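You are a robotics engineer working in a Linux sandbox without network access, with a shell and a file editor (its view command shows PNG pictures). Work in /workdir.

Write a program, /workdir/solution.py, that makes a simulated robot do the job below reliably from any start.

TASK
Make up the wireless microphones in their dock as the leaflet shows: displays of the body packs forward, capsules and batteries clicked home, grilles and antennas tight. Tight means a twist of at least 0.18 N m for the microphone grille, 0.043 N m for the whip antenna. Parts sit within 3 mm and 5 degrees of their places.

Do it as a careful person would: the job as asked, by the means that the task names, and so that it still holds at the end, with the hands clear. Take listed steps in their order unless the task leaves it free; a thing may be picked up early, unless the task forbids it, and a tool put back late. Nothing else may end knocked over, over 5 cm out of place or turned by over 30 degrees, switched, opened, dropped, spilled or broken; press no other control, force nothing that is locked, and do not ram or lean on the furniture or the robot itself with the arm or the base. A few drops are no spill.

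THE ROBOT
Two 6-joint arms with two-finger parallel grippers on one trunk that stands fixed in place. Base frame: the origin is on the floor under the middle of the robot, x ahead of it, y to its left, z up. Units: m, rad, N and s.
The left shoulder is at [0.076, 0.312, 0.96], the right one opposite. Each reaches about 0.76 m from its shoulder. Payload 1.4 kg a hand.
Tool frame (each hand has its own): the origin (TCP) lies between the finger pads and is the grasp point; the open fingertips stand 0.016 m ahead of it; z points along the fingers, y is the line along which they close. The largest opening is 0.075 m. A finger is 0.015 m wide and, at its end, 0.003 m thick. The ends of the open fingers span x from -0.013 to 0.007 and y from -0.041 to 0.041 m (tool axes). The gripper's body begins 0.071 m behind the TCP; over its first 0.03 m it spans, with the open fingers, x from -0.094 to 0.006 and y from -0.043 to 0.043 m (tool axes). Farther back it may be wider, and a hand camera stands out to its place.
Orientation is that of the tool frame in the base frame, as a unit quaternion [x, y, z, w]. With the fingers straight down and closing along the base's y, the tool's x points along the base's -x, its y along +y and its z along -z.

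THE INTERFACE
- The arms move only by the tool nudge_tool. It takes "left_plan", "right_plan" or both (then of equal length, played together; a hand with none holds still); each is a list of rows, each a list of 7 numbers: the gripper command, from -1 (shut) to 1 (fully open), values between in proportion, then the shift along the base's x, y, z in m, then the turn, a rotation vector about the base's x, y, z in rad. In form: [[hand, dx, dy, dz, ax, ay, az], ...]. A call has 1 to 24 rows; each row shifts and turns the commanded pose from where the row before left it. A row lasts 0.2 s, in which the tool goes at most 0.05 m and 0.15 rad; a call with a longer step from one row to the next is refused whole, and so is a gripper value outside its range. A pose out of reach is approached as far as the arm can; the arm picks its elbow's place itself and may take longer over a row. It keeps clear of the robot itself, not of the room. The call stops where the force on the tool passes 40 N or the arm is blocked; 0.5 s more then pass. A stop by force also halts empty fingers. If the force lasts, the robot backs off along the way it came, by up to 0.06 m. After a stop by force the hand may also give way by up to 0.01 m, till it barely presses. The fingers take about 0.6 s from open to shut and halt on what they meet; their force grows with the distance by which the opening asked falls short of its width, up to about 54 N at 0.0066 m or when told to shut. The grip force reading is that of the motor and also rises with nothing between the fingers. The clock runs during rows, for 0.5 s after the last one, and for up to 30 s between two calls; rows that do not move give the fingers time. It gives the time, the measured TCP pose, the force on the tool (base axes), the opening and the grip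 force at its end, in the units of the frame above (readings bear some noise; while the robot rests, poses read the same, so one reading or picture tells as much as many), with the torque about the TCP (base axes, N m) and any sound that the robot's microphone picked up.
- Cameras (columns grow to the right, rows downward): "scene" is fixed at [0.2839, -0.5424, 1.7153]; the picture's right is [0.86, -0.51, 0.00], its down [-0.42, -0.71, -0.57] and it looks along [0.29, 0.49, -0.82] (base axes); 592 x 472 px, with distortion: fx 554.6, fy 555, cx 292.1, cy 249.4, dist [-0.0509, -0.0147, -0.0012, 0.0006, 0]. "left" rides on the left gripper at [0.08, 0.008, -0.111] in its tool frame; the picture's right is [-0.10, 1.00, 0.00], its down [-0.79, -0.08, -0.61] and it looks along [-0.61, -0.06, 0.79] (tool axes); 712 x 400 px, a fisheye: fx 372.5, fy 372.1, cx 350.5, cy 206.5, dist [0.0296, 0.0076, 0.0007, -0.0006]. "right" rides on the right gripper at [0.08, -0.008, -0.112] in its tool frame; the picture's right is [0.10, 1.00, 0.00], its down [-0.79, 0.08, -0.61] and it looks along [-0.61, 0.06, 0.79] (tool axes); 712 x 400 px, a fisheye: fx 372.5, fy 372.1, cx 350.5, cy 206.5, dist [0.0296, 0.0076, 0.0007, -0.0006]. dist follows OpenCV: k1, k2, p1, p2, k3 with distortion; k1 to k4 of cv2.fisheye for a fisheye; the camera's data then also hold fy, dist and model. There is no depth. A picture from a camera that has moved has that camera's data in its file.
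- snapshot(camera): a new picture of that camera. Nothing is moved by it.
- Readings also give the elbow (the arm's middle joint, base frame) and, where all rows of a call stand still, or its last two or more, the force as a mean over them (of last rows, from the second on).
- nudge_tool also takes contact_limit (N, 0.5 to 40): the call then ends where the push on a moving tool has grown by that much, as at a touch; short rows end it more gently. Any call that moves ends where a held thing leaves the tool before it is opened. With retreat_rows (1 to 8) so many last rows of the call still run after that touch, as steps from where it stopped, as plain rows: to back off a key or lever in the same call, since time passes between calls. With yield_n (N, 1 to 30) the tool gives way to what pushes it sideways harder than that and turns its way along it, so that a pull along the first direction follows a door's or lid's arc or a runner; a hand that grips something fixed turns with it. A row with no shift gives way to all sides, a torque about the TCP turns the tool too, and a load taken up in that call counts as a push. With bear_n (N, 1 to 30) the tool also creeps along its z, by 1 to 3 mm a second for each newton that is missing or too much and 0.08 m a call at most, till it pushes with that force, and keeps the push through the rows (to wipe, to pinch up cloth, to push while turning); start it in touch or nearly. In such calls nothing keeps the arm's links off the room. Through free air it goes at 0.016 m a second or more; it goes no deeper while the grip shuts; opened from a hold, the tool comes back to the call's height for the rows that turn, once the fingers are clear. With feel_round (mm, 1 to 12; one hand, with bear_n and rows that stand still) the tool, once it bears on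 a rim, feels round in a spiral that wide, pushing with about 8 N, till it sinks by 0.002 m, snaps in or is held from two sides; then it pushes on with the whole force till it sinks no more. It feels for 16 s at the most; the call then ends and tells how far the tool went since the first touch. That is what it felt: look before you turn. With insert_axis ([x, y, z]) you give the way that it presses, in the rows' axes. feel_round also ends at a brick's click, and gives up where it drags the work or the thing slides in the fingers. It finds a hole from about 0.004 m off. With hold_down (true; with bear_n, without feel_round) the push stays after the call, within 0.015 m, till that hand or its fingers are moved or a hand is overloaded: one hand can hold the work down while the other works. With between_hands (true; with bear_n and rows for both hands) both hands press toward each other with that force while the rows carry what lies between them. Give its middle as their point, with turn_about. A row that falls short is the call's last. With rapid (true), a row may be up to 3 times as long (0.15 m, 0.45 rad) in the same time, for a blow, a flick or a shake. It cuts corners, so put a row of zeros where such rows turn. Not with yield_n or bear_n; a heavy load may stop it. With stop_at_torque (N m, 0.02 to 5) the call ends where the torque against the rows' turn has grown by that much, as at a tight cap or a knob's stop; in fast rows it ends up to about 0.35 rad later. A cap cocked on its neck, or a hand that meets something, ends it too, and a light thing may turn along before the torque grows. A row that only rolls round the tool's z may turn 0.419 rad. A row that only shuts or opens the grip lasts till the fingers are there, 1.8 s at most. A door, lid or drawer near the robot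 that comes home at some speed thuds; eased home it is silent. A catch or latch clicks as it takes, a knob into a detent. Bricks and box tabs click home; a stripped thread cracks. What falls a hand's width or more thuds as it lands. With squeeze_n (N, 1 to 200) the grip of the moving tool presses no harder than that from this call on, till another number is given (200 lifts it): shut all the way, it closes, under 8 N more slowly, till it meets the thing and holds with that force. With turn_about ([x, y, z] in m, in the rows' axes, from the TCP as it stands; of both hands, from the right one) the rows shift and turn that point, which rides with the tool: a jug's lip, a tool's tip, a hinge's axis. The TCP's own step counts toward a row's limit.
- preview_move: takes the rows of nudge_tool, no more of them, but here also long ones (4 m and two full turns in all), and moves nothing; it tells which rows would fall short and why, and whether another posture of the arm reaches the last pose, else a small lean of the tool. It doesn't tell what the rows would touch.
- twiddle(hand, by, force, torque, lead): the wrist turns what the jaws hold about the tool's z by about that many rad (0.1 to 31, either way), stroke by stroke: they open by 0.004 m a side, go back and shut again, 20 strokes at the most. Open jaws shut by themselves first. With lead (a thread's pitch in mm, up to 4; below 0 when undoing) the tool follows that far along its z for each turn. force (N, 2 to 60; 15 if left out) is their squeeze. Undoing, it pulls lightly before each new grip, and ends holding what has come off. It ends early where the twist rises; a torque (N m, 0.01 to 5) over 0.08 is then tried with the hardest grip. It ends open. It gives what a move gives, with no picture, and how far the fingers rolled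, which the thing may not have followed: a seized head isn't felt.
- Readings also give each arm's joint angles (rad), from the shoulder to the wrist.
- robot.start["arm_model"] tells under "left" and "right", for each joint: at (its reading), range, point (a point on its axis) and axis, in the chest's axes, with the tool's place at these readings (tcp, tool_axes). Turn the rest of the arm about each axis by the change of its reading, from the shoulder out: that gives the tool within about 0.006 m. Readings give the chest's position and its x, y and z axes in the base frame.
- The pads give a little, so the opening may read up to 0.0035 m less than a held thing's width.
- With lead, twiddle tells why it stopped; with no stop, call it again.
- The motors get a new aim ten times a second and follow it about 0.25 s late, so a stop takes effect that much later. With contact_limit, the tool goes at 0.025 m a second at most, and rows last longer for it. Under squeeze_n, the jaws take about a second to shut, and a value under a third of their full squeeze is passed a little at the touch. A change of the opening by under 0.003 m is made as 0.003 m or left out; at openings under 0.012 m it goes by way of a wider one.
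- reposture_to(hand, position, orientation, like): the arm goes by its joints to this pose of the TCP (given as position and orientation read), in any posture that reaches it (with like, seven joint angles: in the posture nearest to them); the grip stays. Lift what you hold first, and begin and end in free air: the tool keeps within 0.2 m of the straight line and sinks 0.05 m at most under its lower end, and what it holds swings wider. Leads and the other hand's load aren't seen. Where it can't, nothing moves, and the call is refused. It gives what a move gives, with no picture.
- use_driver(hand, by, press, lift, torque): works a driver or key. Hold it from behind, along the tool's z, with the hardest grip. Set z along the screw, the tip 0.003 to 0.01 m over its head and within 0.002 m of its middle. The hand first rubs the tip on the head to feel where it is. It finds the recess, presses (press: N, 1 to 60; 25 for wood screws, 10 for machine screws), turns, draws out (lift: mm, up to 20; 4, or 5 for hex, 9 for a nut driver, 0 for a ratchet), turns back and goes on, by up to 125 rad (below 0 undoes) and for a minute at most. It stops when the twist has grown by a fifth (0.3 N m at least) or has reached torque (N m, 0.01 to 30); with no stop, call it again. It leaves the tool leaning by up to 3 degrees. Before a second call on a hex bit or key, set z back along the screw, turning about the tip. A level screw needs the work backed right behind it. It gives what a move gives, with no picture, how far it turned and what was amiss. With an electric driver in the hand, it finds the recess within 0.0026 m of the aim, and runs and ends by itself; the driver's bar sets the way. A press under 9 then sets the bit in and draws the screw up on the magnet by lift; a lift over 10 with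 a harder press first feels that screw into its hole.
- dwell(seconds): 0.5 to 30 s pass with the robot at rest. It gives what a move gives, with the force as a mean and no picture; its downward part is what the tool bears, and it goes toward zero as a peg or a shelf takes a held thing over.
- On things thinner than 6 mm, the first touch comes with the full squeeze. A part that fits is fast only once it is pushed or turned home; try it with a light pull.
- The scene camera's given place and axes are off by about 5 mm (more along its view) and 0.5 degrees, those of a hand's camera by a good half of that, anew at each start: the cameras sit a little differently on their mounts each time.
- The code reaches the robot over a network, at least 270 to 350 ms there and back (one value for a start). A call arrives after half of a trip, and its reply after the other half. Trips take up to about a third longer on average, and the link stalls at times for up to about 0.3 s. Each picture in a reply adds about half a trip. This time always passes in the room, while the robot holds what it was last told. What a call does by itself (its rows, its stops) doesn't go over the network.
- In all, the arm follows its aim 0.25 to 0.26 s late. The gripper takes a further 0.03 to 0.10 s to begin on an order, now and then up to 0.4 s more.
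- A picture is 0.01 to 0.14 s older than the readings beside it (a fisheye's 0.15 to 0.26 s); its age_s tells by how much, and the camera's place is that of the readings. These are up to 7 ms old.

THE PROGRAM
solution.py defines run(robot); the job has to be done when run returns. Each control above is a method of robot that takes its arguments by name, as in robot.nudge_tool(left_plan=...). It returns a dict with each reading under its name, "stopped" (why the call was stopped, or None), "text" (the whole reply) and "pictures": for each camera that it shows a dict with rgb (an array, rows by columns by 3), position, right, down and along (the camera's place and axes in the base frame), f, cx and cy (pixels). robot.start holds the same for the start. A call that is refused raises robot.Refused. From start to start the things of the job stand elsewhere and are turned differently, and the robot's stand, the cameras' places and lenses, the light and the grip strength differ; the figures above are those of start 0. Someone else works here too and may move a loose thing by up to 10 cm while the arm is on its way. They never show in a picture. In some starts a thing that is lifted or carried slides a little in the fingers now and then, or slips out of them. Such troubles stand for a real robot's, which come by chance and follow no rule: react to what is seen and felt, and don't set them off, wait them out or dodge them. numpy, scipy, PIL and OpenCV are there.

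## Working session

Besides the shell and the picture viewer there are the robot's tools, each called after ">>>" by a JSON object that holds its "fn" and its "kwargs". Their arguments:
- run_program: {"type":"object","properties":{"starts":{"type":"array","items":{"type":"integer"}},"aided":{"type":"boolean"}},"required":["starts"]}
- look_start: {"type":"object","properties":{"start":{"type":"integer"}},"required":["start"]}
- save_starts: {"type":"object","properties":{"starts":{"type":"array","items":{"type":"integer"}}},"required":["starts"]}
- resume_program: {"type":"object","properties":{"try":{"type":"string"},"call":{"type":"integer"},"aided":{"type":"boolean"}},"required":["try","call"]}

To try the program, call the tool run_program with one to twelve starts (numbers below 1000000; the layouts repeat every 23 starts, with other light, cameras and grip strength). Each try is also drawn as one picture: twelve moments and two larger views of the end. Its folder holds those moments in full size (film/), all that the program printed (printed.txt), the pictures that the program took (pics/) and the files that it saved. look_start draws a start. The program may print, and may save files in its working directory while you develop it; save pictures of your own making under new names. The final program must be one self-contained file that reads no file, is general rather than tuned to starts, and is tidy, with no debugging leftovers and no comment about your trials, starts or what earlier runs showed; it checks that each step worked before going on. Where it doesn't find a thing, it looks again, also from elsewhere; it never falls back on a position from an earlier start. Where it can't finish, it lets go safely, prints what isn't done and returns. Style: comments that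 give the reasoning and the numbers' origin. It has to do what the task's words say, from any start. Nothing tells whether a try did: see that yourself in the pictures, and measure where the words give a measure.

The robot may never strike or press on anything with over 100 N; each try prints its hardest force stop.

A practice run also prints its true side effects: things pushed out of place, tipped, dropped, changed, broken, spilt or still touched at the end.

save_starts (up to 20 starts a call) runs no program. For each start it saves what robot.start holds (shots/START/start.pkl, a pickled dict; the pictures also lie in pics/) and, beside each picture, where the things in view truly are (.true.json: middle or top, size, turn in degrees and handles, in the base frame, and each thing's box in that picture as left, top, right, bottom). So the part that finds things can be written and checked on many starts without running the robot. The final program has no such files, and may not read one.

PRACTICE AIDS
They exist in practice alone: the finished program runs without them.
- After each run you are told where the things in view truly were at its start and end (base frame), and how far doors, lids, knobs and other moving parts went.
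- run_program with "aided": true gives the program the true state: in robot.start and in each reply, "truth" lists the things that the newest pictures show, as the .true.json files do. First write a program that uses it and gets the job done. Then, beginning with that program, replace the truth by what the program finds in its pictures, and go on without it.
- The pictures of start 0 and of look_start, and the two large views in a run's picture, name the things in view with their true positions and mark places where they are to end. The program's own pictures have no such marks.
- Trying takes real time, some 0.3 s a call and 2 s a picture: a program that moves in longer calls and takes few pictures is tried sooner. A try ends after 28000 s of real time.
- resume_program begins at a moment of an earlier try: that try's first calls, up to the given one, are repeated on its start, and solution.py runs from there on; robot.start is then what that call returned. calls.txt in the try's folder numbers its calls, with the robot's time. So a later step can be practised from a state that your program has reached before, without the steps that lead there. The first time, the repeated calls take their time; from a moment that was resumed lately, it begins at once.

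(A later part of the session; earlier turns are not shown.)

```bash
cd /workdir && cat src/c_vision.py src/d_arm.py
```

```text
# ----------------------------------------------------------------------------
# Cameras
# ----------------------------------------------------------------------------
def camera_pose(picture):
    u, _, vt = np.linalg.svd(np.column_stack([picture['right'], picture['down'], picture['along']]))
    return pose(u @ vt, picture['position'])


class View:
    """A picture with its lens and the pose from which it was taken."""

    def __init__(self, picture, T):
        self.T, self.rgb = T, picture['rgb']
        self.focal = np.array([picture['f'], picture['fy']])
        self.middle = np.array([picture['cx'], picture['cy']])
        self.dist, self.fisheye = np.asarray(picture['dist'], float), picture['model'] == 'fisheye'
        self.size = np.array(self.rgb.shape[1::-1])

    @cached_property
    def smooth(self):
        return cv2.GaussianBlur(self.rgb.astype(np.float32), (0, 0), 0.7)

    @property
    def eye(self):
        return self.T[:3, 3]

    def stretch(self, angle):
        k, a2 = self.dist, np.minimum(angle ** 2, 2.5)
        return 1 + a2 * (k[0] + a2 * (k[1] + a2 * (k[2] + a2 * k[3])))

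    def project(self, points):
        c = (np.asarray(points, float) - self.eye) @ self.T[:3, :3]
        if self.fisheye:
            r = np.hypot(c[..., 0], c[..., 1]) + 1e-12
            angle = np.arctan2(r, c[..., 2])
            return c[..., :2] * (angle * self.stretch(angle) / r)[..., None] * self.focal + self.middle
        k1, k2, p1, p2, k3 = self.dist
        a, b = np.moveaxis(c[..., :2] / np.maximum(c[..., 2:], 1e-3), -1, 0)
        r2 = np.minimum(a * a + b * b, 1.0)
        k = 1 + r2 * (k1 + r2 * (k2 + r2 * k3))
        return np.stack([a * k + 2 * p1 * a * b + p2 * (r2 + 2 * a * a),
                         b * k + p1 * (r2 + 2 * b * b) + 2 * p2 * a * b], -1) * self.focal + self.middle

    def rays(self, pixels):
        xy = (np.asarray(pixels, float).reshape(-1, 2) - self.middle) / self.focal
        if self.fisheye:
            bent = angle = np.linalg.norm(xy, axis=1) + 1e-12
            for _ in range(5):
                angle = bent / self.stretch(angle)
            c = np.c_[xy * (np.sin(angle) / bent)[:, None], np.cos(angle)]
        else:
            xy = cv2.undistortPoints(xy[:, None], np.eye(3), self.dist)[:, 0]
            c = unit(np.c_[xy, np.ones(len(xy))])
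        return c @ self.T[:3, :3].T

    def on_level(self, pixels, z):
        rays = self.rays(pixels)
        return self.eye + rays * ((z - self.eye[2]) / np.minimum(rays[:, 2], -1e-3))[:, None]

    def shows(self, pixels, border=4):
        return ((pixels > border) & (pixels < self.size - 1 - border)).all(-1)

    def colours(self, pixels):
        """Colours at a 2-d array of pixel positions."""
        return cv2.remap(self.smooth, pixels.astype(np.float32), None, cv2.INTER_LINEAR,
                         borderMode=cv2.BORDER_REPLICATE)


def render(view, bodies, pixels):
    """Depth, colour and owner at these pixels for a list of (shape, pose). An unknown colour is nan."""
    rays, eye = view.rays(pixels), view.eye
    depth, owner = np.full(len(rays), np.inf), np.full(len(rays), -1)
    on_table = rays[:, 2] * 1.0 < TABLE_Z - eye[2]
    colour = np.where(on_table[:, None], TABLE_COLOUR, np.nan)
    for index, (shape, T) in enumerate(bodies):
        R = T[:3, :3]
        to_centre = R @ shape.centre + T[:3, 3] - eye
        along = rays @ to_centre
        near = np.nonzero((to_centre @ to_centre - along ** 2 < shape.radius ** 2) & (along > -shape.radius))[0]
        if not len(near):
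            continue
        local_eye, local_rays = (eye - T[:3, 3]) @ R, rays[near] @ R
        for solid in shape.solids:
            met, reach, face = solid.hits(local_eye, local_rays)
            front = reach < depth[near[met]]
            met = near[met[front]]
            depth[met], owner[met] = reach[front], index
            # The light comes from above, so upright faces are darker than level ones.
            colour[met] = solid.colour * (0.66 + 0.34 * solid.normals[face[front]] @ R[2])[:, None]
    return depth, colour, owner


class Edges:
    """Points on the visible edges of some of the bodies, with the change of colour expected across each."""

    def __init__(self, view, bodies, wanted, spacing):
        ends, owner, trust = [np.zeros((0, 2, 3))], [], []
        for index in wanted:
            shape, T = bodies[index]
            eye = (view.eye - T[:3, 3]) @ T[:3, :3]
            for solid in shape.solids:
                if solid.trust:
                    ends.append(place(T, solid.outline(eye)))
                    owner += [index] * len(ends[-1])
                    trust += [solid.trust] * len(ends[-1])
        ends, owner, trust = np.vstack(ends), np.array(owner, int), np.array(trust)
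        length = np.linalg.norm(np.diff(view.project(ends), axis=1)[:, 0], axis=1) / spacing
        count = np.clip(np.floor(length + np.arange(len(length)) * 0.618 % 1), 0, 80).astype(int)
        edge = np.repeat(np.arange(len(count)), count)
        part = (np.arange(len(edge)) - np.repeat(np.cumsum(count) - count, count) + 0.5) / count[edge]
        points = ends[edge, 0] + (ends[edge, 1] - ends[edge, 0]) * part[:, None]
        inside = view.shows(view.project(points))
        points, edge = points[inside], edge[inside]
        pixels, owner = view.project(points), owner[edge]
        along = unit(view.project(points + 1e-4 * unit(ends[edge, 1] - ends[edge, 0])) - pixels)
        normals = np.c_[-along[:, 1], along[:, 0]]
        beside = pixels + np.array([1.2, -1.2, 3, -3])[:, None, None] * normals
        depth, colour, seen = (a.reshape(4, len(points), *a.shape[1:]) for a in render(view, bodies, beside))
        own = np.linalg.norm(points - view.eye, axis=1)
        hidden = ((depth < own - 2 * MM) & (seen != owner)).any(0) | (depth[:2].max(0) < own - 3 * MM)
        change = colour[0] - colour[1]
        unknown = np.isnan(change[:, 0])
        change = np.nan_to_num(change)
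        contrast = np.linalg.norm(change, axis=1)
        # An edge within a body that has another close by is easily mistaken for that one.
        crowded = (seen[:2] == owner).all(0) & ~(np.linalg.norm(colour[2:] - colour[:2], axis=2) < 20).all(0)
        keep = ~hidden & ~crowded & ((contrast > 22) | unknown) & (seen[:2] == owner).any(0)
        self.weight = (trust[edge] * np.where(unknown, 0.4, np.minimum(contrast / 70, 1)))[keep]
        self.owner, self.normals, self.change = owner[keep], normals[keep], unit(change)[keep]
        self.local = points[keep]
        for index in np.unique(self.owner):
            self.local[self.owner == index] = place(inverse(bodies[index][1]), self.local[self.owner == index])

    def points(self, bodies):
        T = np.array([T for _, T in bodies])[self.owner]
        return np.einsum('nij,nj->ni', T[:, :3, :3], self.local) + T[:, :3, 3]

    def rates(self, view, points):
        """Pixels that each edge moves across itself for a twist (shift at the origin, turn) of its body."""
        step = view.project(points + 1e-5 * np.eye(3)[:, None]) - view.project(points)
        slope = np.einsum('knd,nd->nk', step, self.normals) / 1e-5
        return np.c_[slope, np.cross(points, slope)]

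    def search(self, view, pixels, reach):
        """The three best steps of the expected colour across each edge: offsets in pixels, and strengths up to 1."""
        at = np.arange(-np.ceil(reach.max()) - 1.5, np.ceil(reach.max()) + 1.6, 0.5)
        profile = view.colours(pixels[:, None] + at[:, None] * self.normals[:, None])
        slope = profile[:, 2:] - profile[:, :-2]
        size = np.linalg.norm(slope, axis=2)
        agreeing = np.maximum(np.einsum('nsk,nk->ns', slope, self.change), 0) ** 2 / (size + 1e-6)
        score = np.where(self.change.any(1)[:, None], agreeing, size)
        a, b, c = score[:, :-2], score[:, 1:-1], score[:, 2:]
        peak = (b > a) & (b >= c) & (b > 4) & (np.abs(at[2:-2]) <= reach[:, None])
        offset = at[2:-2] + peak * 0.25 * (a - c) / np.minimum(a - 2 * b + c, -1e-6)
        best = np.argsort(-b * peak, axis=1)[:, :3]
        return np.take_along_axis(offset, best, 1), np.minimum(np.take_along_axis(b * peak, best, 1) / 25, 1)


# ----------------------------------------------------------------------------
# The estimate: one Kalman filter over a tree of frames. Its states are the
# errors of both arms and cameras and the pose of each thing in its parent, so
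# a picture of a part in the hand and of its seat sharpens their difference.
# ----------------------------------------------------------------------------
def adjoint(R, origin):
    """Twist (shift at the base's origin, turn) for a shift and turn in axes R about a point."""
    A = np.zeros((6, 6))
    A[:3, :3] = A[3:, 3:] = R
    A[:3, 3:] = np.cross(origin, R.T).T
    return A


class Estimate:
    def __init__(self):
        self.x, self.cov = np.zeros(0), np.zeros((0, 0))

    def add(self, spread, mean=0.0):
        slot = slice(len(self.x), len(self.x) + len(spread))
        self.x, self.cov = np.pad(self.x, (0, len(spread))), np.pad(self.cov, (0, len(spread)))
        self.reset(slot, spread, mean)
        return slot

    def reset(self, slot, spread, mean=0.0):
        self.cov[slot], self.cov[:, slot], self.x[slot] = 0, 0, mean
        self.loosen(slot, spread)

    def loosen(self, slot, spread):
        self.cov[slot, slot] += np.diag(np.square(spread)) if np.ndim(spread) == 1 else spread @ spread.T

    def fade(self, slot, keep, spread):
        """Let a passing error die away and a new one of that spread take its place."""
        self.x[slot] *= keep
        self.cov[slot] *= keep
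        self.cov[:, slot] *= keep
        self.loosen(slot, np.asarray(spread) * np.sqrt(1 - keep ** 2))


def spread_of(shift_mm, turn_deg):
    return np.r_[np.broadcast_to(shift_mm, 3) * MM, np.broadcast_to(turn_deg, 3) * DEG]


class Frame:
    """A pose in a parent frame (None: the room). Its error is counted in the parent's axes."""

    def __init__(self, estimate, parent, local, spread, shape=None):
        self.estimate, self.shape = estimate, shape
        self.slot = estimate.add(spread)
        self.put(parent, local, spread)

    def put(self, parent, local, spread, pivot=None):
        self.parent, self.origin = parent, local
        self.estimate.reset(self.slot, np.zeros(6))
        self.loosen(spread, pivot)

    def hang_on(self, parent, spread):
        """Change the parent and stay in place."""
        self.put(parent, inverse(parent.T) @ self.T if parent else self.T, spread)

    def loosen(self, spread, pivot=None):
        """Add doubt. Its turns go about `pivot` (in the parent's frame), else about the shape's middle."""
        if pivot is None:
            pivot = place(self.local, self.shape.centre if self.shape else np.zeros(3))
        self.estimate.loosen(self.slot, adjoint(np.eye(3), pivot - self.local[:3, 3]) * spread)

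    @property
    def local(self):
        return moved(self.origin, self.estimate.x[self.slot])

    @property
    def T(self):
        return self.parent.T @ self.local if self.parent else self.local

    def rates(self):
        """The frame's twist for each state of the estimate."""
        above = self.parent.T if self.parent else np.eye(4)
        A = self.parent.rates() if self.parent else np.zeros((6, len(self.estimate.x)))
        A[:, self.slot] = adjoint(above[:3, :3], (above @ self.local)[:3, 3])
        return A


def fit_edges(view, camera, frames, screens, slack):
    """Move the estimate till the frames' edges lie on the picture's.

    `screens` are further (shape, pose) that only hide things. `slack` is the spread of what a single
    picture may get wrong about a body, since shading and shapes are never modelled exactly. Gives the
    new covariance and, for each frame, the length of edge in view and the share of it that was found.
    """
    estimate, count = camera.estimate, len(frames)
    start, cov, own = estimate.x.copy(), estimate.cov, np.zeros((count, 6))

    def posed():
        view.T = camera.T
        return [(f.shape, moved(f.T, own[i])) for i, f in enumerate(frames)] + screens

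    bodies = posed()
    seeing = camera.rates()
    A = np.vstack([f.rates() - seeing for f in frames])
    about = np.array([adjoint(np.eye(3), T[:3, 3]) for _, T in bodies[:count]])
    prior = A @ cov @ A.T
    blocks = [slice(6 * i, 6 * i + 6) for i in range(count)]
    for i, b in enumerate(blocks):
        middle = adjoint(np.eye(3), place(bodies[i][1], frames[i].shape.centre))
        prior[b, b] += middle @ np.diag(slack ** 2) @ middle.T
    twist, reach, edges, travel = np.zeros(6 * count), None, None, np.inf
    for final in (False,) * 6 + (True,):
        if travel > 1.5:
            edges, travel = Edges(view, bodies, range(count), 3.0), 0.0
        if not len(edges.owner):
            estimate.x = start
            return cov, np.zeros(count), np.zeros(count)
        points = edges.points(bodies)
        J, pixels = edges.rates(view, points), view.project(points)
        mine = [edges.owner == i for i in range(count)]
        if reach is None:
            doubt = [np.sqrt(np.max(np.sum(J[m] @ prior[b, b] * J[m], 1), initial=0)) for m, b in zip(mine, blocks)]
            reach = np.clip(3 * np.array(doubt), 3.0, 36.0)
        offset, strength = edges.search(view, pixels, reach[edges.owner])
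        offset += np.sum(J * twist.reshape(-1, 6)[edges.owner], 1)[:, None]
        before = twist
        # Each edge is drawn softly to its candidates; the softness shrinks as the pose settles.
        for softness in np.geomspace(0.6, 0.2, 6):
            scale = np.maximum(softness * reach, 0.6)[edges.owner, None]
            miss = offset - np.sum(J * twist.reshape(-1, 6)[edges.owner], 1)[:, None]
            share = strength * np.exp(-0.5 * (miss / scale) ** 2)
            share *= edges.weight[:, None] / (share.sum(1, keepdims=True) + 0.1) / (2 * scale) ** 2
            H, pull = np.zeros_like(prior), np.zeros(len(twist))
            for m, b in zip(mine, blocks):
                H[b, b], pull[b] = J[m].T @ (J[m] * share[m].sum(1)[:, None]), J[m].T @ (share * offset)[m].sum(1)
            gain = np.linalg.inv(np.eye(len(twist)) + H @ prior)
            twist = prior @ gain @ pull
        estimate.x = start + cov @ A.T @ gain @ pull
        own = np.linalg.solve(about, (twist - A @ (estimate.x - start)).reshape(-1, 6, 1))[..., 0]
        bodies = posed()
        step = np.abs(np.sum(J * (twist - before).reshape(-1, 6)[edges.owner], 1)).max()
        travel += step
        if final or (reach.max() <= 3.0 and step < 0.5):
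            break
        reach = np.maximum(reach * 0.55, 3.0)
    found = ((np.abs(miss) < 1.2) & (strength > 0.2)).any(1)
    length = np.array([edges.weight[m].sum() for m in mine])
    agreed = np.array([edges.weight[m & found].sum() for m in mine]) / np.maximum(length, 1e-9)
    lever = A @ cov
    cov = cov - lever.T @ gain @ H @ lever
    return (cov + cov.T) / 2, length, agreed


# ----------------------------------------------------------------------------
# An arm: where it truly is, and how to bring it to a true pose
# ----------------------------------------------------------------------------
WIDEST = 0.075
# Friction leaves each joint short of its command by this much (rad), against its last motion; the
# shoulder's share grows with the load on it. Measured by moving each joint to and fro.
FRICTION_LAG = np.array([3.5, 6.0, 5.0, 5.5, 4.0, 4.5]) * MM
SHOULDER_LAG_PER_M = 0.018
STIFFNESS = np.array([80.0, 80.0, 80.0, 10.0, 10.0, 10.0])  # N m / rad
HAND_MASS_AT = np.array([-0.04, 0.0, -0.11])
PLAY = spread_of(0.5, 0.1)  # what the arm's error model leaves unexplained


class Stopped(Exception):
    """A move ended early."""


def levers(side, q):
    """The torque on each joint per newton of the hand's weight."""
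    shoulder, elbow, pitch, wrist, tool = arm_frames(side, q)
    mass = tool[..., :3, :3] @ HAND_MASS_AT + tool[..., :3, 3]
    joints = ((shoulder, 1, 1), (elbow, 1, 1), (pitch, 1, 1), (wrist, 0, -1), (wrist, 2, 1))
    torques = [sign * np.sum(f[..., :3, axis] * np.cross(UP, mass - f[..., :3, 3]), -1) for f, axis, sign in joints]
    return np.stack([0 * torques[0]] + torques, -1)


class Arm:
    """Also a frame of the estimate: the tool as it truly lies.

    The readings come from the motors. Against pictures, the true tool follows from them to about half a
    millimetre with a shifted and tilted base, an offset and some backlash in each joint, and a sag
    that grows with the torque on it. The means and spreads below are those found so; the filter
    learns the rest from each picture.
    """

    def __init__(self, robot, side, estimate):
        self.robot, self.side, self.estimate = robot, side, estimate
        self.base = Frame(estimate, None, shift(BASE[side]) @ rot_y(-0.015), spread_of((10, 6, 5), (0.3, 0.4, 0.4)))
        self.offset = estimate.add(np.array([10, 10, 10, 45, 40, 35]) * MM)
        self.backlash = estimate.add(np.full(6, 0.6 * MM), np.array([-2.1, -0.4, 0, 0, -1.0, -0.8]) * MM)
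        self.sag = estimate.add(np.array([0, 8, 15, 25, 30, 5]) * MM, np.array([0, 23, 0, 60, 105, 0]) * MM)
        self.tip = estimate.add(spread_of(1.0, 0.2))
        self.play = estimate.add(PLAY)
        self.lean, self.bias = np.zeros(6), np.zeros(6)
        self.grip, self.load, self.q = 1.0, None, None
        self.take(robot.start)
        self.home, self.aim, self.goal = self.q, self.read, self.q
        self.mount = inverse(self.read) @ camera_pose(robot.start['pictures'][side])
        self.camera = Frame(estimate, self, self.mount, spread_of(2.5, 0.35))

    def take(self, reply):
        """Note the readings of a reply."""
        side = self.side
        angles, mirror = reply[side + '_joint angles'], 1 if side == 'left' else -1
        self.angles = np.array([-mirror * angles[0], angles[1], angles[3], angles[4],
                                mirror * (angles[5] - np.pi / 2), -mirror * angles[6]])
        self.width = reply[side + '_width']
        self.force = np.array(reply[side + '_contact_force'])
        self.torque = np.array(reply[side + '_wrist_torque'])
        self.set_read(pose(Rotation.from_quat(reply[side + '_orientation']).as_matrix(), reply[side + '_position']))

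    def set_read(self, read):
        """Joint angles from both kinds of reading: the pose alone fixes a stretched elbow poorly."""
        J = jacobian(self.side, self.angles)
        weight = np.array([1 / 0.1] * 3 + [1 / 0.5] * 3) ** 2
        miss = gap(read, tool_at(self.side, self.angles))
        q = self.angles + np.linalg.solve(J.T @ (J * weight[:, None]) + np.eye(6) / 2.0 ** 2, J.T @ (weight * miss))
        if self.q is not None:
            self.estimate.fade(self.play, np.exp(-np.linalg.norm(q - self.q) / 0.4), PLAY)
        self.read, self.q = read, q

    def bend(self, q):
        x = self.estimate.x
        return x[self.offset] + x[self.backlash] * self.lean + x[self.sag] * levers(self.side, q)

    def ends(self):
        x = self.estimate.x
        return self.base.T @ shift(-BASE[self.side]), small_move(x[self.tip] + x[self.play])

    def tool(self, q):
        """The true tool pose at these joint readings."""
        base, tip = self.ends()
        return base @ tool_at(self.side, q + self.bend(q)) @ tip

    def joints(self, T):
        """The joint readings at which the tool truly has this pose."""
        base, tip = self.ends()
        q = joints_for(self.side, inverse(base) @ T @ inverse(tip))
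        stretched = q[..., 2] < ELBOW_BEND
        q = q - self.bend(q)
        q[..., 2] -= stretched
        return q

    @property
    def T(self):
        return self.tool(self.q)

    def rates(self):
        T = self.T
        J = adjoint(np.eye(3), T[:3, 3]) @ jacobian(self.side, self.q)
        A = self.base.rates()
        A[:, self.offset], A[:, self.backlash], A[:, self.sag] = J, J * self.lean, J * levers(self.side, self.q)
        A[:, self.tip] = A[:, self.play] = adjoint(T[:3, :3], T[:3, 3])
        return A

    def friction(self, q):
        return FRICTION_LAG + np.eye(6)[1] * SHOULDER_LAG_PER_M * abs(levers(self.side, q)[1])

    def rows(self, path, speed=1.0, push=None):
        """Rows that lead the joints along a path, each commanded ahead by its friction lag.

        `push` is (force, point) or one such for each waypoint: the joints are commanded so far beyond
        the path that their springs add up to just that force there, without a sideways share.
        """
        rows, at, turned_at, wrench = [], self.q, self.q.copy(), np.zeros(6)
        threshold = np.array([1.0, 2.0, 3.0, 3.0, 2.0, 3.0]) * MM
        pushes = push if isinstance(push, list) else [push] * len(path)
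        for q, push in zip(path, pushes):
            step = gap(tool_at(self.side, q), tool_at(self.side, at))
            count = max(np.linalg.norm(step[:3]) / 0.04, np.linalg.norm(step[3:]) / 0.12, np.abs(q - at).max() / 0.12)
            for k in np.linspace(0, 1, int(count / speed) + 2)[1:]:
                now = at + k * (q - at)
                flip = (np.abs(now - turned_at) > threshold) & (np.sign(now - turned_at) != self.lean)
                self.lean = np.where(flip, np.sign(now - turned_at), self.lean)
                turned_at = np.where((now - turned_at) * self.lean > 0, now, turned_at)
                command = now + self.bias + self.lean * self.friction(now)
                if push is not None:
                    lever = push[1] - self.tool(now)[:3, 3]
                    wrench = jacobian(self.side, now).T @ np.r_[push[0], np.cross(lever, push[0])]
                    command = command + wrench / STIFFNESS
                target = tool_at(self.side, np.clip(command, JOINT_LOW + 0.004, JOINT_HIGH - 0.004))
                step = gap(target, self.aim)
                parts = int(max(np.linalg.norm(step[:3]) / 0.049, np.linalg.norm(step[3:]) / 0.149)) + 1
                rows += [[self.grip, *(step / parts)]] * parts
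                self.aim = target
            at = q
        self.goal = at
        return rows

    def play_rows(self, rows, **options):
        sounds = ''
        for first in range(0, len(rows), 24):
            reply = self.robot.nudge_tool(**{self.side + '_plan': rows[first:first + 24]}, **options)
            self.take(reply)
            sounds += reply.get('heard') or ''
            if reply['stopped']:
                # The robot has dropped the command; it now aims at about where the tool is.
                self.aim, self.goal, self.lean = self.read, self.q, np.zeros(6)
                raise Stopped(reply['stopped'])
        return sounds

    def follow(self, path, speed=1.0, push=None, free=True, rest=0):
        """Go along a path of joint readings. After a move in free air, learn from where it ended."""
        said = self.play_rows(self.rows(path, speed, push) + [[self.grip] + [0.0] * 6] * rest)
        if free and push is None:
            self.bias = self.bias + 0.6 * (self.goal - self.q)
        return said

    def line(self, T, start=None):
        """Joint readings along a straight line of the tool to a true pose."""
        start = self.tool(self.goal) if start is None else start
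        step = gap(T, start)
        count = int(max(np.linalg.norm(step[:3]) / 0.012, np.linalg.norm(step[3:]) / 0.06)) + 1
        return self.joints(np.array([moved(start, step * k / count) for k in range(1, count + 1)]))

    def settle(self, T, across, upright, point=(0, 0, 0), tries=4):
        """Correct till a point of the tool is this near to where the pose T puts it."""
        for _ in range(tries):
            miss = place(T, point) - place(self.T, point)
            if np.hypot(*miss[:2]) < across and abs(miss[2]) < upright and np.abs(gap(T, self.T)[3:]).max() < DEG:
                return True
            self.follow([self.joints(T)])
        return False

    def open_to(self, width):
        self.grip = float(np.clip(2 * width / WIDEST - 1, -1, 1))
        self.play_rows([[self.grip] + [0.0] * 6])

    def shut(self, squeeze):
        self.grip = -1.0
        self.play_rows([[self.grip] + [0.0] * 6] * 3, squeeze_n=squeeze)

    def bodies(self, q=None, width=None):
        """The hand as the cameras see it."""
        T, width = self.tool(self.q if q is None else q), self.width if width is None else width
        return [(PALM, T)] + [(shape, T @ shift(0, sign * width / 2, 0)) for shape, sign in zip(FINGERS, (-1, 1))]

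    def balls(self, q):
        """Centres and radii of balls that enclose the camera, its strut, the gripper's motor and the links."""
        base, tip = self.ends()
        shoulder, elbow, pitch, wrist, tool = (base @ f for f in arm_frames(self.side, q + self.bend(q)))
        camera = self.mount[:3, 3]
        on_tool = [camera - 0.006 * self.mount[:3, 2]] + [(x, camera[1], -0.112) for x in (0.02, 0.04, 0.06)]
        on_tool += [(-0.044, 0, z) for z in (-0.11, -0.14)]
        centres = [place(tool @ tip, on_tool), place(wrist, [(0, 0, 0)]), place(pitch, [(0, 0, 0), (0, 0, 0.037)]),
                   place(elbow, [(0, 0, z) for z in np.linspace(0, FOREARM, 7)[:-1]]),
                   place(shoulder, [(0, 0, z) for z in np.linspace(0, UPPER_ARM, 5)[:-1]])]
        radii = [0.02] + [0.012] * 3 + [0.036] * 2 + [0.045] * 3 + [0.06] * 10
        return np.concatenate(centres, -2), np.array(radii)
```

```bash
cd /workdir && cat src/e_world.py src/f_plan.py src/g_skills.py
```

```text
# ----------------------------------------------------------------------------
# The world: what lies where, as seen, and how much room a posture leaves
# ----------------------------------------------------------------------------
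# The robot's shelf, column and mast, measured in the scene pictures.
TRUNK = Shape('trunk', [brick((-80, 160), (-470, 470), (850, 900), HAND_COLOUR), tube(90, 0, 860, HAND_COLOUR),
                        tube(35, 900, 1500, HAND_COLOUR, at=(-20, 0))])
# The leaflet is an A3 card that leans back by 28 degrees on a prop; its face looks along -y.
LEAFLET = Shape('leaflet', [Solid([(x, y + d, z) for x in (-210, 210) for y, z in ((0, 0), (140, 263)) for d in (0, 2)],
                                  (205, 200, 190))])

RESTING = spread_of((1.0, 1.0, 0.05), (0.05, 0.05, 1.0))  # on the table: free only to slide and turn
SLACK = spread_of(0.15, 0.25)


class Thing(Frame):
    def __init__(self, world, shape, T, spread):
        super().__init__(world.estimate, None, T, spread, shape)
        self.name, self.seated = shape.name, False
        self.freedom, self.pivot = RESTING, None

    def rest_on(self, parent, local, freedom, pivot=None):
        """Set the pose, with the spread by which the thing can move there."""
        self.freedom, self.pivot = freedom, pivot
        self.put(parent, local, freedom, pivot)

    def shake(self, share):
        self.loosen(share * self.freedom, self.pivot)

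    @property
    def middle(self):
        return place(self.T, self.shape.centre)


class World:
    def __init__(self, robot):
        self.robot, self.estimate = robot, Estimate()
        self.arms = [Arm(robot, side, self.estimate) for side in BASE]
        self.things = []
        self.fingers = {arm: [Frame(self.estimate, arm, np.eye(4), spread_of(0.2, 0.1), f) for f in FINGERS]
                        for arm in self.arms}

    def other(self, arm):
        return self.arms[arm is self.arms[0]]

    def all(self, shape):
        return [thing for thing in self.things if thing.shape is shape]

    def snap(self, arm):
        picture = self.robot.snapshot(camera=arm.side)['pictures'][arm.side]
        arm.set_read(camera_pose(picture) @ inverse(arm.mount))  # the same reading with more digits
        return View(picture, arm.camera.T)

    def in_view(self, view, thing):
        corners = thing.shape.centre + thing.shape.size / 2 * np.array([[0, 0, 0], *np.eye(3), *-np.eye(3)])
        return view.shows(view.project(place(thing.T, corners))).any()

    def look(self, arm, view=None):
        """Take a picture and fit the estimate to it. Gives (edge length, share found) for each thing in view.

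        A thing that fits poorly may have been nudged or caught on a wrong edge, so it gets a second try with
        more play. Whatever still isn't where it should be is left out, and the rest fitted again.
        """
        view, estimate = view or self.snap(arm), self.estimate
        for frame, sign in zip(self.fingers[arm], (-1, 1)):
            frame.put(arm, shift(0, sign * arm.width / 2, 0), spread_of((0.2, 0.6, 0.2), 0.1))
        frames = [thing for thing in self.things if self.in_view(view, thing)]
        for thing in frames:
            thing.shake(0.12)
        frames += self.fingers[arm]
        screens = arm.bodies()[:1] + self.other(arm).bodies()
        start, seen, retried = estimate.x.copy(), {}, False
        while frames:
            cov, length, agreed = fit_edges(view, arm.camera, frames, screens, SLACK)
            seen.update(zip(frames, zip(length, agreed)))
            poor = [f for f in frames if isinstance(f, Thing) and seen[f][0] > 15 and seen[f][1] < 0.6]
            wrong = [f for f in frames if seen[f][0] > 0 and seen[f][1] < 0.45]
            if not wrong and (retried or not poor):
                estimate.cov = cov
                break
            estimate.x = start.copy()
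            if poor and not retried:
                for thing in poor:
                    thing.shake(2.5)
            else:
                screens += [(f.shape, f.T) for f in wrong]
                frames = [f for f in frames if f not in wrong]
            retried = True
        view.T = arm.camera.T
        self.view, self.seen = view, seen
        return seen

    def table_distance(self, points):
        return points[..., 2] - TABLE_Z

    def room(self, arm, q, opening, load=None, instead=None, low=False, partner=None):
        """The least distance between arm and surroundings at each posture of a stack.

        `load` is a (shape, pose in the tool) that has to stay clear too; `instead` maps things to the
        poses that they will have by then, or to None; `partner` is the other arm's posture and opening by
        then. With `low`, nearness to the table counts less:
        fingertips that brush it do no harm.
        """
        T = arm.tool(q)
        opening = np.broadcast_to(opening, len(q))[:, None, None] / 2 * np.array([0, 1, 0])
        hand = np.concatenate([FINGER_SKINS[0] - opening, FINGER_SKINS[1] + opening,
                               PALM_SKIN + 0 * opening] + ([place(load[1], load[0].skin) + 0 * opening] if load else []), 1)
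        centres, radii = arm.balls(q)
        # Far from the TCP the skin's points lie wider apart and the pose is less sure.
        thick = np.r_[np.clip(0.06 * np.linalg.norm(hand[0], axis=1) - 0.001, 0, 0.005), radii]
        points = np.concatenate([hand @ T[:, :3, :3].swapaxes(1, 2) + T[:, None, :3, 3], centres], 1)
        far = 0.03
        distance = self.table_distance(points) - thick
        distance = np.minimum((distance - 0.7 * MM) * 3 if low else distance, far)
        bodies = [(t.shape, (instead or {}).get(t, t.T)) for t in self.things if t is not arm.load]
        other = self.other(arm)
        partner = partner or (other.q, other.width)
        bodies += other.bodies(*partner) + [(TRUNK, np.eye(4))]
        reach = thick + far
        for shape, at in bodies:
            if at is None:
                continue
            middle, half = place(at, shape.centre), np.abs(at[:3, :3]) @ shape.size / 2
            near = np.abs(points[..., 2] - middle[2]) < half[2] + reach
            if shape is TRUNK:
                near[:, -4:] = False  # the upper arm stands on it
            for axis in (0, 1):
                near &= np.abs(points[..., axis] - middle[axis]) < half[axis] + reach
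            if near.any():
                apart = shape.distance(place(inverse(at), points[near])) - thick[np.nonzero(near)[1]]
                distance[near] = np.minimum(distance[near], apart)
        theirs, their_radii = other.balls(partner[0])
        sparse = np.r_[np.arange(0, hand.shape[1], 8), hand.shape[1] + np.arange(len(radii))]
        apart = np.linalg.norm(points[:, sparse, None] - theirs, axis=-1) - their_radii - thick[sparse, None]
        return np.minimum(distance.min(1), apart.min((1, 2)) - 0.005)

    def route(self, arm, goal, opening):
        """Waypoints in joint space from where the arm is to a goal, clear of everything, or None."""
        load = arm.load and (arm.load.shape, arm.load.local)
        ends = np.array([arm.goal, goal])
        at_ends = self.room(arm, ends, opening, load)

        def clear(a, b):
            path = a + np.linspace(0, 1, int(np.abs(b - a).max() / 0.025) + 2)[:, None] * (b - a)
            # Near its ends a path can't be asked for more room than they have.
            away = np.abs(path[:, None] - ends).max(2)
            wanted = np.minimum(0.025, (at_ends - 0.002 + 0.08 * away).min(1))
            return all(np.all(self.room(arm, path[k::4], opening, load) >= wanted[k::4]) for k in (2, 0, 1, 3)
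                       if len(path) > k)

        if clear(*ends):
            return [goal]
        rng = np.random.default_rng(0)

        def raised(q, lift, scatter):
            """Shoulder back and wrist up: the hand rises and comes nearer."""
            q = q + lift * np.array([0, -1.0, 0.35, 0, 0, 0]) + scatter * rng.normal(size=6)
            return np.clip(q, JOINT_LOW + 0.15, JOINT_HIGH - 0.15)

        for attempt in range(60):
            lift, scatter = (0.12 * (attempt + 1), 0) if attempt < 6 else (rng.uniform(0.05, 0.9), 0.005 * attempt)
            for vias in ([raised(ends.mean(0), lift, scatter)], [raised(q, lift, scatter) for q in ends]):
                stops = [ends[0], *vias, goal]
                if all(clear(a, b) for a, b in zip(stops, stops[1:])):
                    return stops[1:]
        return None

    def viewpoints(self, arm, points, cost):
        """Postures from which the arm's camera sees all the points, the cheapest first.

        `cost` rates (azimuth of the camera from the points, its elevation, its distance).
        """
        azimuth, elevation, distance, aside, roll = (a.ravel() for a in np.meshgrid(
            np.arange(0, 360, 15) * DEG, np.array([5, 20, 35, 50, 65, 80]) * DEG, (0.13, 0.16, 0.2, 0.25, 0.31, 0.4),
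            np.array([-25, 0, 25]) * DEG, np.array([-80, -40, 0, 40, 80]) * DEG))
        # The fingers fill the picture's lower half, so the points are put 14 degrees above its middle.
        cameras = (shift(np.mean(points, 0)) @ leaning(azimuth + np.pi, np.pi / 2 - elevation) @ shift(0, 0, -distance)
                   @ rot_z(np.pi / 2 + roll) @ rot_y(aside) @ rot_x(-14 * DEG))
        q = arm.joints(cameras @ inverse(arm.camera.local))
        total = cost(azimuth, elevation, distance) + strain(q) + 0.5 * np.abs(aside)
        order = np.argsort(total)[:min(np.isfinite(total).sum(), 600)]
        other = self.other(arm)
        centres, radii = other.balls(other.q)
        others = other.bodies() + [(t.shape, t.T) for t in self.things]
        for batch in (order[k:k + 30] for k in range(0, len(order), 30)):
            for k in batch[self.room(arm, q[batch], arm.width) > 0.02]:
                view = View(self.robot.start['pictures'][arm.side], cameras[k])
                pixels, away = view.project(points), np.linalg.norm(points - view.eye, axis=1)
                depth = render(view, others + arm.bodies(q[k]), pixels)[0]
                sight = view.eye + np.linspace(0, 1, 30)[:, None, None] * (points - view.eye)
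                if (view.shows(pixels, 25).all() and (depth > away - 0.035).all()
                        and (np.linalg.norm(sight[:, :, None] - centres, axis=-1) > radii).all()):
                    yield q[k]


# ----------------------------------------------------------------------------
# Choosing grasps. A part goes to its seat in one grasp if some grasp fits both
# where it lies and where it belongs; else it is put down on the way, turned or
# nearer the other arm, and taken anew.
# ----------------------------------------------------------------------------
TILTS = np.r_[-120:0:15, 0:40:10, 40:80:5, 80:140:10] * DEG
APPROACH_GAP, RELEASE_GAP = 16 * MM, 8 * MM  # opening beyond the part's width
BACK_OFF = 60 * MM
NO = np.inf


class Grasps:
    """Tool poses in a part's frame. Each family is (azimuths, width, heights, contacts).

    The jaws close square to the part's length; the tool tilts from that length by any of TILTS.
    A height is (mm up the part, cost); a contact is (x, z, cost), the spot on the pads that takes it.
    """

    def __init__(self, *families):
        rows = [(shift(0, 0, height * MM) @ leaning(azimuth * DEG, tilt) @ shift(-x * MM, 0, -z * MM),
                 width * MM, dear + shallow)
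                for azimuths, width, heights, contacts in families
                for azimuth in azimuths for height, dear in heights for x, z, shallow in contacts for tilt in TILTS]
        self.T, self.width, self.cost = (np.array(column) for column in zip(*rows))


DEEP, SHALLOW, TIP = (0, 2, 0.0), (1.5, 8, 0.3), (2, 11.5, 0.7)
PACK_GRASPS = Grasps(((90, 270), 64, ((62, 0.3), (72, 0.5)), (DEEP, SHALLOW)),
                     ((0, 180), 32, ((58, 0.0), (70, 0.1)), (DEEP,)))
RING_GRASPS = Grasps(((0,), 35, ((6.5, 0), (8, 0.3), (9.5, 0.8)), (TIP,)))
GRASPS = {
    HANDLE: Grasps(((0,), 33, ((75, 0.1), (95, 0.0), (115, 0.3)), ((0, 3, 0.0), SHALLOW))),
    RED_RING: RING_GRASPS, BLUE_RING: RING_GRASPS,
    CAPSULE: Grasps(((0,), 20, ((15, 0), (18, 0.3)), (DEEP, (1.5, 9, 0.2), TIP))),
    GRILLE: Grasps(((0,), 47, ((31, 0),), (DEEP, SHALLOW))),
    BLACK_PACK: PACK_GRASPS, BEIGE_PACK: PACK_GRASPS,
    ANTENNA: Grasps(((0,), 12.8, ((22, 0), (26, 0.2)), (DEEP, SHALLOW, TIP))),
    BATTERY: Grasps(((90, 270), 36, ((42, 0.2), (52, 0)), (SHALLOW, TIP, (2.5, 13, 1.0))),
                    ((0, 180), 14, ((52, 0),), (SHALLOW,))),
}
ROUND = (HANDLE, RED_RING, BLUE_RING, CAPSULE, GRILLE, ANTENNA)


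def lying(height_mm, rise=0.0):
    """A part on its side with its top along x, its middle over the origin left to `resting`."""
    return shift(0, 0, height_mm * MM) @ rot_y(np.pi / 2 - rise)


# How each part may safely be put down on the way. The handle's taper lifts its top a little.
UPRIGHT = np.eye(4)
RESTS = {HANDLE: [lying(15, 2 / 135)], CAPSULE: [lying(10), UPRIGHT], ANTENNA: [lying(6.4)],
         BATTERY: [lying(7) @ rot_z(np.pi / 2), lying(7) @ rot_z(-np.pi / 2)]}


def resting(shape, rest, xy, heading):
    """The pose of a part that rests in this way with its middle over a point of the table."""
    middle = place(rest, shape.centre)
    return shift(xy[0], xy[1], TABLE_Z) @ rot_z(heading) @ shift(-middle[0], -middle[1], 0) @ rest


def alike(shape, T):
    """The poses that can't be told from T, as far as jaws that close level can use them."""
    if shape is BATTERY:
        return T @ rot_z(np.array([0, np.pi]))
    if shape not in ROUND:
        return T[None]
    if abs(T[2, 2]) > 0.9:
        return T @ rot_z(np.arange(0, 360, 10) * DEG)
    return T @ rot_z(np.arctan2(T[2, 1], T[2, 0]) + np.array([0, np.pi]))


def strain(q):
    """The cost of a posture: joints near their ends, an elbow nearly straight, a wrist bent far sideways."""
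    room = joint_room(q)
    cost = 2.5 * np.exp(-np.maximum(room, 0) / 0.12) + 0.8 * np.exp(-np.maximum(q[..., 2] - ELBOW_BEND, 0) / 0.3)
    return np.where((room > 0.05) & (q[..., 2] > ELBOW_BEND + 0.12), cost + 0.35 * q[..., 4] ** 2, NO)


class Station:
    """A pose of a part with the cost of each arm, equivalent pose and grasp there.

    Reach is cheap to reckon and done at once; room is looked at only when a plan wants the station.
    """

    def __init__(self, world, thing, T, lift, gap, toll=0.0):
        self.world, self.thing, self.T, self.gap, self.checked = world, thing, T, gap, False
        self.grasps, self.poses = GRASPS[thing.shape], alike(thing.shape, T)
        tools = self.poses[:, None] @ self.grasps.T
        stops = np.array([tools, tools @ shift(0, 0, -BACK_OFF), shift(0, 0, lift) @ tools])
        # The jaws have to close level and come from above or from the side.
        usable = (np.abs(tools[..., 2, 1]) < 0.3) & (tools[..., 2, 2] < 0.2)
        self.q = np.zeros((2, 3) + usable.shape + (6,))
        self.cost = np.full((2,) + usable.shape, NO)
        for a, arm in enumerate(world.arms):
            q = arm.joints(stops[:, usable])
            self.q[a][:, usable] = q
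            self.cost[a][usable] = strain(q).max(0) + toll

    def check(self):
        for a, arm in enumerate(self.world.arms):
            for stop, where in enumerate((self.T, self.T, None)):
                v, g = np.nonzero(np.isfinite(self.cost[a]))
                for part in (slice(k, k + 200) for k in range(0, len(v), 200)):
                    room = self.world.room(arm, self.q[a, stop, v[part], g[part]], self.grasps.width[g[part]] + self.gap,
                                           instead={self.thing: where}, low=True)
                    self.cost[a, v[part], g[part]] += np.where(
                        room > 0.5 * MM, (3, 2, 1)[stop] * np.exp(-np.abs(room) / (3.5 * MM)), NO)
        self.checked = True

    def best(self):
        return self.cost.min(1)

    def pose_for(self, a, g):
        return self.poses[self.cost[a, :, g].argmin()]


def plan_legs(start, goal, stops):
    """The cheapest chain of (arm index, grasp index, from, to) between two stations, or None."""
    start.check()
    goal.check()
    grasp_cost = start.grasps.cost
    while True:
        via = np.array([stop.best() for stop in stops]).reshape((len(stops),) + start.best().shape)
        # holding[n][arm, grasp]: the cost of having the part in that grasp after putting it down n times
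        holding, came = [start.best() + grasp_cost], []
        for _ in range(3 if stops else 0):
            arriving = (holding[-1] + via).reshape(len(stops), -1)
            leaving = arriving.min(1)[:, None, None] + via + grasp_cost
            came.append((leaving.argmin(0), arriving.argmin(1)))
            holding.append(leaving.min(0))
        totals = np.array(holding) + goal.best()
        if not np.isfinite(totals.min()):
            return None
        n, a, g = np.unravel_index(totals.argmin(), totals.shape)
        legs, to = [], goal
        for stop_for, grasp_for in reversed(came[:n]):
            s = stop_for[a, g]
            legs.insert(0, (a, g, stops[s], to))
            to, (a, g) = stops[s], np.unravel_index(grasp_for[s], via.shape[1:])
        legs.insert(0, (a, g, start, to))
        unchecked = [leg[3] for leg in legs if not leg[3].checked]
        if not unchecked:
            return legs
        for stop in unchecked:
            stop.check()


# Screwing. Straight down, the hands reach hardly any seat, so a hand takes the part from the side and
# swings round it, stroke by stroke.
SWING_STEP = 5 * DEG
SWING_GAP = 12 * MM
TURNING = {GRILLE: Grasps(((0,), 47, ((31, 0),), (DEEP, SHALLOW))), ANTENNA: Grasps(((0,), 12.8, ((22, 0),), (DEEP, SHALLOW)))}
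HOLDING = Grasps(((0,), 33, ((75, 0), (95, 0), (115, 0)), ((0, 3, 0.0), SHALLOW)))


class Swings:
    """The headings from which an arm can grip an upright part, for each grasp of a set."""

    def __init__(self, world, arm, T, grasps, instead=None):
        self.world, self.arm, self.grasps, self.instead = world, arm, grasps, instead
        self.headings = np.arange(0, 2 * np.pi - 1e-6, SWING_STEP)
        tools = T @ rot_z(self.headings)[:, None] @ grasps.T
        self.q = arm.joints(np.array([tools, tools @ shift(0, 0, -BACK_OFF)]))
        self.cost = np.where((tools[..., 2, 2] < 0.2) & (tools[..., 2, 0] < 0.1), strain(self.q) + grasps.cost, NO)
        self.cost = self.cleared(self.cost, None)

    def cleared(self, cost, partner):
        cost = cost.copy()
        where = np.nonzero(np.isfinite(cost))
        for part in (tuple(w[k:k + 200] for w in where) for k in range(0, len(where[0]), 200)):
            room = self.world.room(self.arm, self.q[part], self.grasps.width[0] + SWING_GAP, instead=self.instead, partner=partner)
            cost[part] += np.where(room > 2.5 * MM, 2 * np.exp(-np.abs(room) / (5 * MM)), NO)
        return cost

    def widest(self, partner=None):
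        """The best (cost, grasp, first heading, last heading, heading to come and go by). Wide swings need few strokes."""
        at, away = self.cleared(self.cost, partner) if partner else self.cost
        best, worst, entry = (NO,), at, away
        for steps in range(1, 21):
            worst, entry = np.maximum(worst, np.roll(at, -steps, 0)), np.minimum(entry, np.roll(away, -steps, 0))
            total = worst + 0.3 * entry + 30 / steps
            k, g = np.unravel_index(total.argmin(), total.shape)
            if steps >= 3 and total[k, g] < best[0]:
                door = np.roll(away[:, g], -k)[:steps + 1].argmin()
                best = (total[k, g], g, *((k + np.array([0, steps, door])) * SWING_STEP))
        return best


def plan_pair(world, handle, grille, T):
    """Who holds the handle, and how, while the other hand turns the grille, with the handle at pose T."""
    best = (NO,)
    moved_along = {t: T @ t.local for t in world.things if t.parent is handle}
    for holder in world.arms:
        holds = Swings(world, holder, T, HOLDING, {handle: T, **moved_along})
        cost = holds.cost.max(0)
        if not np.isfinite(cost).any():
            continue
        swings = Swings(world, world.other(holder), T @ grille.local, TURNING[GRILLE], {handle: T, **moved_along})
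        for k in range(0, len(cost), 2):
            # Of the grasps from one heading, a flat and low one leaves most room above it.
            g = (cost[k] + 20 * place(HOLDING.T, (-0.09, 0, -0.07))[:, 0, 2]).argmin()
            if np.isfinite(cost[k, g]):
                swing = swings.widest((holds.q[0, k, g], HOLDING.width[g]))
                if swing[0] + cost[k, g] < best[0]:
                    best = (swing[0] + cost[k, g], holder, rot_z(k * SWING_STEP) @ HOLDING.T[g], swing)
    return best


# ----------------------------------------------------------------------------
# Handling
# ----------------------------------------------------------------------------
IN_HAND = spread_of((1.2, 0.4, 1.2), (0.6, 1.5, 0.6))  # the jaws fix y; a part can slide and rock between them


class Trouble(Exception):
    """A step didn't go as planned; look again and start it anew."""


class Hands:
    def __init__(self, world):
        self.world = world

    def travel(self, arm, q, opening=None):
        """Go to a posture by a clear way, with the other arm parked."""
        world = self.world
        if opening is not None and abs(opening - arm.width) > 2 * MM:
            arm.open_to(opening)
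        route = world.route(arm, q, arm.width)
        if route is None:
            raise Trouble('no clear way for the %s arm' % arm.side)
        arm.follow(route)

    def park(self, arm):
        if np.abs(arm.goal - arm.home).max() > 0.1:
            self.travel(arm, arm.home)

    def see(self, arm, *things):
        seen = self.world.look(arm)
        for thing in things:
            length, share = seen.get(thing, (0, 0))
            if length < 8 or share < 0.45:
                raise Trouble('the %s is not where it was thought to be' % thing.name)

    def pick(self, arm, thing, taken_as, index, squeeze, lift):
        """Grasp a thing. `taken_as` is the one among its like poses that the grasp refers to."""
        grasps = GRASPS[thing.shape]
        grasp, width = grasps.T[index], grasps.width[index]
        thing.origin = thing.origin @ inverse(thing.T) @ taken_as
        self.park(self.world.other(arm))
        self.travel(arm, arm.joints(thing.T @ grasp @ shift(0, 0, -BACK_OFF)), min(width + APPROACH_GAP, WIDEST))
        self.see(arm, thing)
        near = thing.T @ grasp @ shift(0, 0, -0.022)
        arm.follow(arm.line(near), speed=0.6)
        arm.settle(near, 2 * MM, 2 * MM)
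        self.see(arm, thing)
        arm.follow(arm.line(thing.T @ grasp), speed=0.4)
        arm.settle(thing.T @ grasp, 1 * MM, 1 * MM)
        arm.shut(squeeze)
        print('   shut: width %.1f (want %.1f)' % (arm.width * 1e3, width * 1e3), 'miss', gap(arm.T, thing.T @ grasp) * 1e3)
        if not -5 * MM < arm.width - width < 3 * MM:
            raise Trouble('the jaws did not close on the %s' % thing.name)
        # Closing centres the part and turns it square to the pads; the rest stays as it lay.
        miss = gap(inverse(arm.T) @ thing.T @ grasp, np.eye(4)) * [1, 0, 1, 0, 1, 0]
        thing.rest_on(arm, small_move(miss) @ inverse(grasp), IN_HAND, np.zeros(3))
        arm.load = thing
        arm.follow(arm.line(shift(0, 0, lift) @ arm.T), speed=0.4)
        self.see(arm, thing)
        print('   in hand', gap(thing.local @ grasp, np.eye(4)) * 1e3, 'width %.1f' % (arm.width * 1e3))

    def tool_for(self, arm, T):
        """The tool pose that gives the held thing the pose T."""
        return T @ inverse(arm.load.local)

    def let_go(self, arm, parent, freedom, local=None):
        thing = arm.load
        thing.rest_on(parent, (inverse(parent.T) if parent else np.eye(4)) @ thing.T if local is None else local, freedom)
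        arm.load = None
        arm.open_to(min(arm.width + RELEASE_GAP + 2 * MM, WIDEST))
        arm.follow(arm.line(arm.T @ shift(0, 0, -BACK_OFF), arm.T), speed=0.5)

    def put_down(self, arm, T):
        thing = arm.load
        self.travel(arm, arm.joints(self.tool_for(arm, shift(0, 0, 0.03) @ T)))
        self.see(arm, thing)
        above = self.tool_for(arm, shift(0, 0, 0.006) @ T)
        arm.follow(arm.line(above), speed=0.4)
        arm.settle(above, 2 * MM, 2 * MM)
        arm.follow(arm.line(self.tool_for(arm, shift(0, 0, -0.003) @ T)), speed=0.2, free=False)
        print('   put down', gap(thing.T, T) * 1e3)
        self.let_go(arm, None, RESTING, shift(*(thing.T - T)[:2, 3], 0) @ T)
        thing.shake(2)
        self.see(arm, thing)

    def spots(self, thing):
        """Free places on the table, spread over where the arms work best."""
        grid = np.stack(np.meshgrid(np.arange(0.3, 0.62, 0.02), np.arange(-0.6, 0.61, 0.02), [TABLE_Z + 0.008]), -1).reshape(-1, 3)
        free = np.min([t.shape.distance(place(inverse(t.T), grid)) for t in self.world.things if t is not thing], 0)
        free = free - thing.shape.radius
        grid, free = grid[free > 0.025], free[free > 0.025]
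        free = np.where(grid[:, 0] > 0.40, free, 0)
        wanted = [(0.36, 0), (0.48, 0)] + [(x, s * y) for s in (1, -1) for x, y in ((0.36, 0.17), (0.34, 0.36), (0.48, 0.2), (0.46, 0.44), (0.58, 0.32))]
        picks = {np.argmin(np.linalg.norm(grid[:, :2] - w, axis=1) - 2 * np.minimum(free, 0.06) + (free == 0)) for w in wanted}
        return grid[sorted(picks), :2]

    def fetch(self, thing, seat, entry, squeeze, lift=0.03):
        """Get a thing into a hand that can seat it. Gives that arm and the seat's pose for its grasp."""
        world, shape = self.world, thing.shape
        for _ in range(5):
            stops = [Station(world, thing, resting(shape, rest, xy, heading), 0.03, APPROACH_GAP, toll=1.2)
                     for xy in self.spots(thing) for rest in RESTS.get(shape, [UPRIGHT])
                     for heading in ([0] if shape in ROUND and rest is UPRIGHT else np.arange(0, 360, 20) * DEG)]
            legs = plan_legs(Station(world, thing, thing.T, lift, APPROACH_GAP),
                             Station(world, thing, seat(), entry + 0.02, RELEASE_GAP), stops)
            if legs is None:
                raise Trouble('no grasp brings the %s to its place' % thing.name)
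            for a, g, start, end in legs:
                print('  leg', world.arms[a].side, 'tilt %.0f' % (TILTS[g % len(TILTS)] / DEG), 'g', g, 'cost %.1f %.1f' % (start.best()[a, g], end.best()[a, g]), 'to', end.T[:3, 3] * 1e3)
            a, g, start, end = legs[0]
            arm = world.arms[a]
            self.pick(arm, thing, start.pose_for(a, g), g, squeeze, lift)
            if len(legs) == 1:
                return arm, inverse(end.T) @ end.pose_for(a, g)
            self.put_down(arm, end.pose_for(a, g))
        raise Trouble('the %s took too many grasps' % thing.name)

    def go_and_view(self, arm, points, cost):
        """Bring an arm's camera to where it sees the points."""
        for q in islice(self.world.viewpoints(arm, np.array(points), cost), 4):
            route = self.world.route(arm, q, arm.width)
            if route:
                arm.follow(route)
                return True
        return False

    def call_witness(self, arm, points):
        """A camera judges distance poorly, so the free hand's looks on from the side."""
        sight = points[0] - arm.camera.T[:3, 3]
        heading = np.arctan2(sight[1], sight[0])
        other = self.world.other(arm)
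        return [other] * self.go_and_view(other, points, lambda azimuth, elevation, distance: (
            10 * distance + 3 * np.cos(azimuth - heading) ** 2 + 2 * np.abs(elevation - 20 * DEG)))

    def line_up(self, arm, seat, entry, across, eyes):
        """Bring the held thing's foot just over the mouth of its seat, `entry` above the seat itself."""
        thing = arm.load
        for _ in range(5):
            arm.settle(self.tool_for(arm, seat() @ shift(0, 0, entry + 0.004)), across, 2 * MM, thing.local[:3, 3])
            for eye in eyes:
                self.world.look(eye)
            miss = gap(thing.T, seat() @ shift(0, 0, entry + 0.004))
            print('   line up', miss * 1e3, tr(self.world, thing))
            if np.hypot(*miss[:2]) < 1.3 * across and np.abs(miss[3:]).max() < 1.5 * DEG:
                break

    def enter(self, arm, seat, entry, across):
        """Set the held thing into the mouth of its seat."""
        thing = arm.load
        self.travel(arm, arm.joints(self.tool_for(arm, seat() @ shift(0, 0, entry + 0.02))))
        self.see(arm, thing)
        eyes = self.call_witness(arm, place(seat(), [(0, 0, entry), (0, 0, entry + 0.008)])) + [arm]
        if len(eyes) > 1:
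            self.world.look(eyes[0])
        arm.follow(arm.line(self.tool_for(arm, seat() @ shift(0, 0, entry + 0.004))), speed=0.3)
        self.line_up(arm, seat, entry, across, eyes)
        return eyes
```

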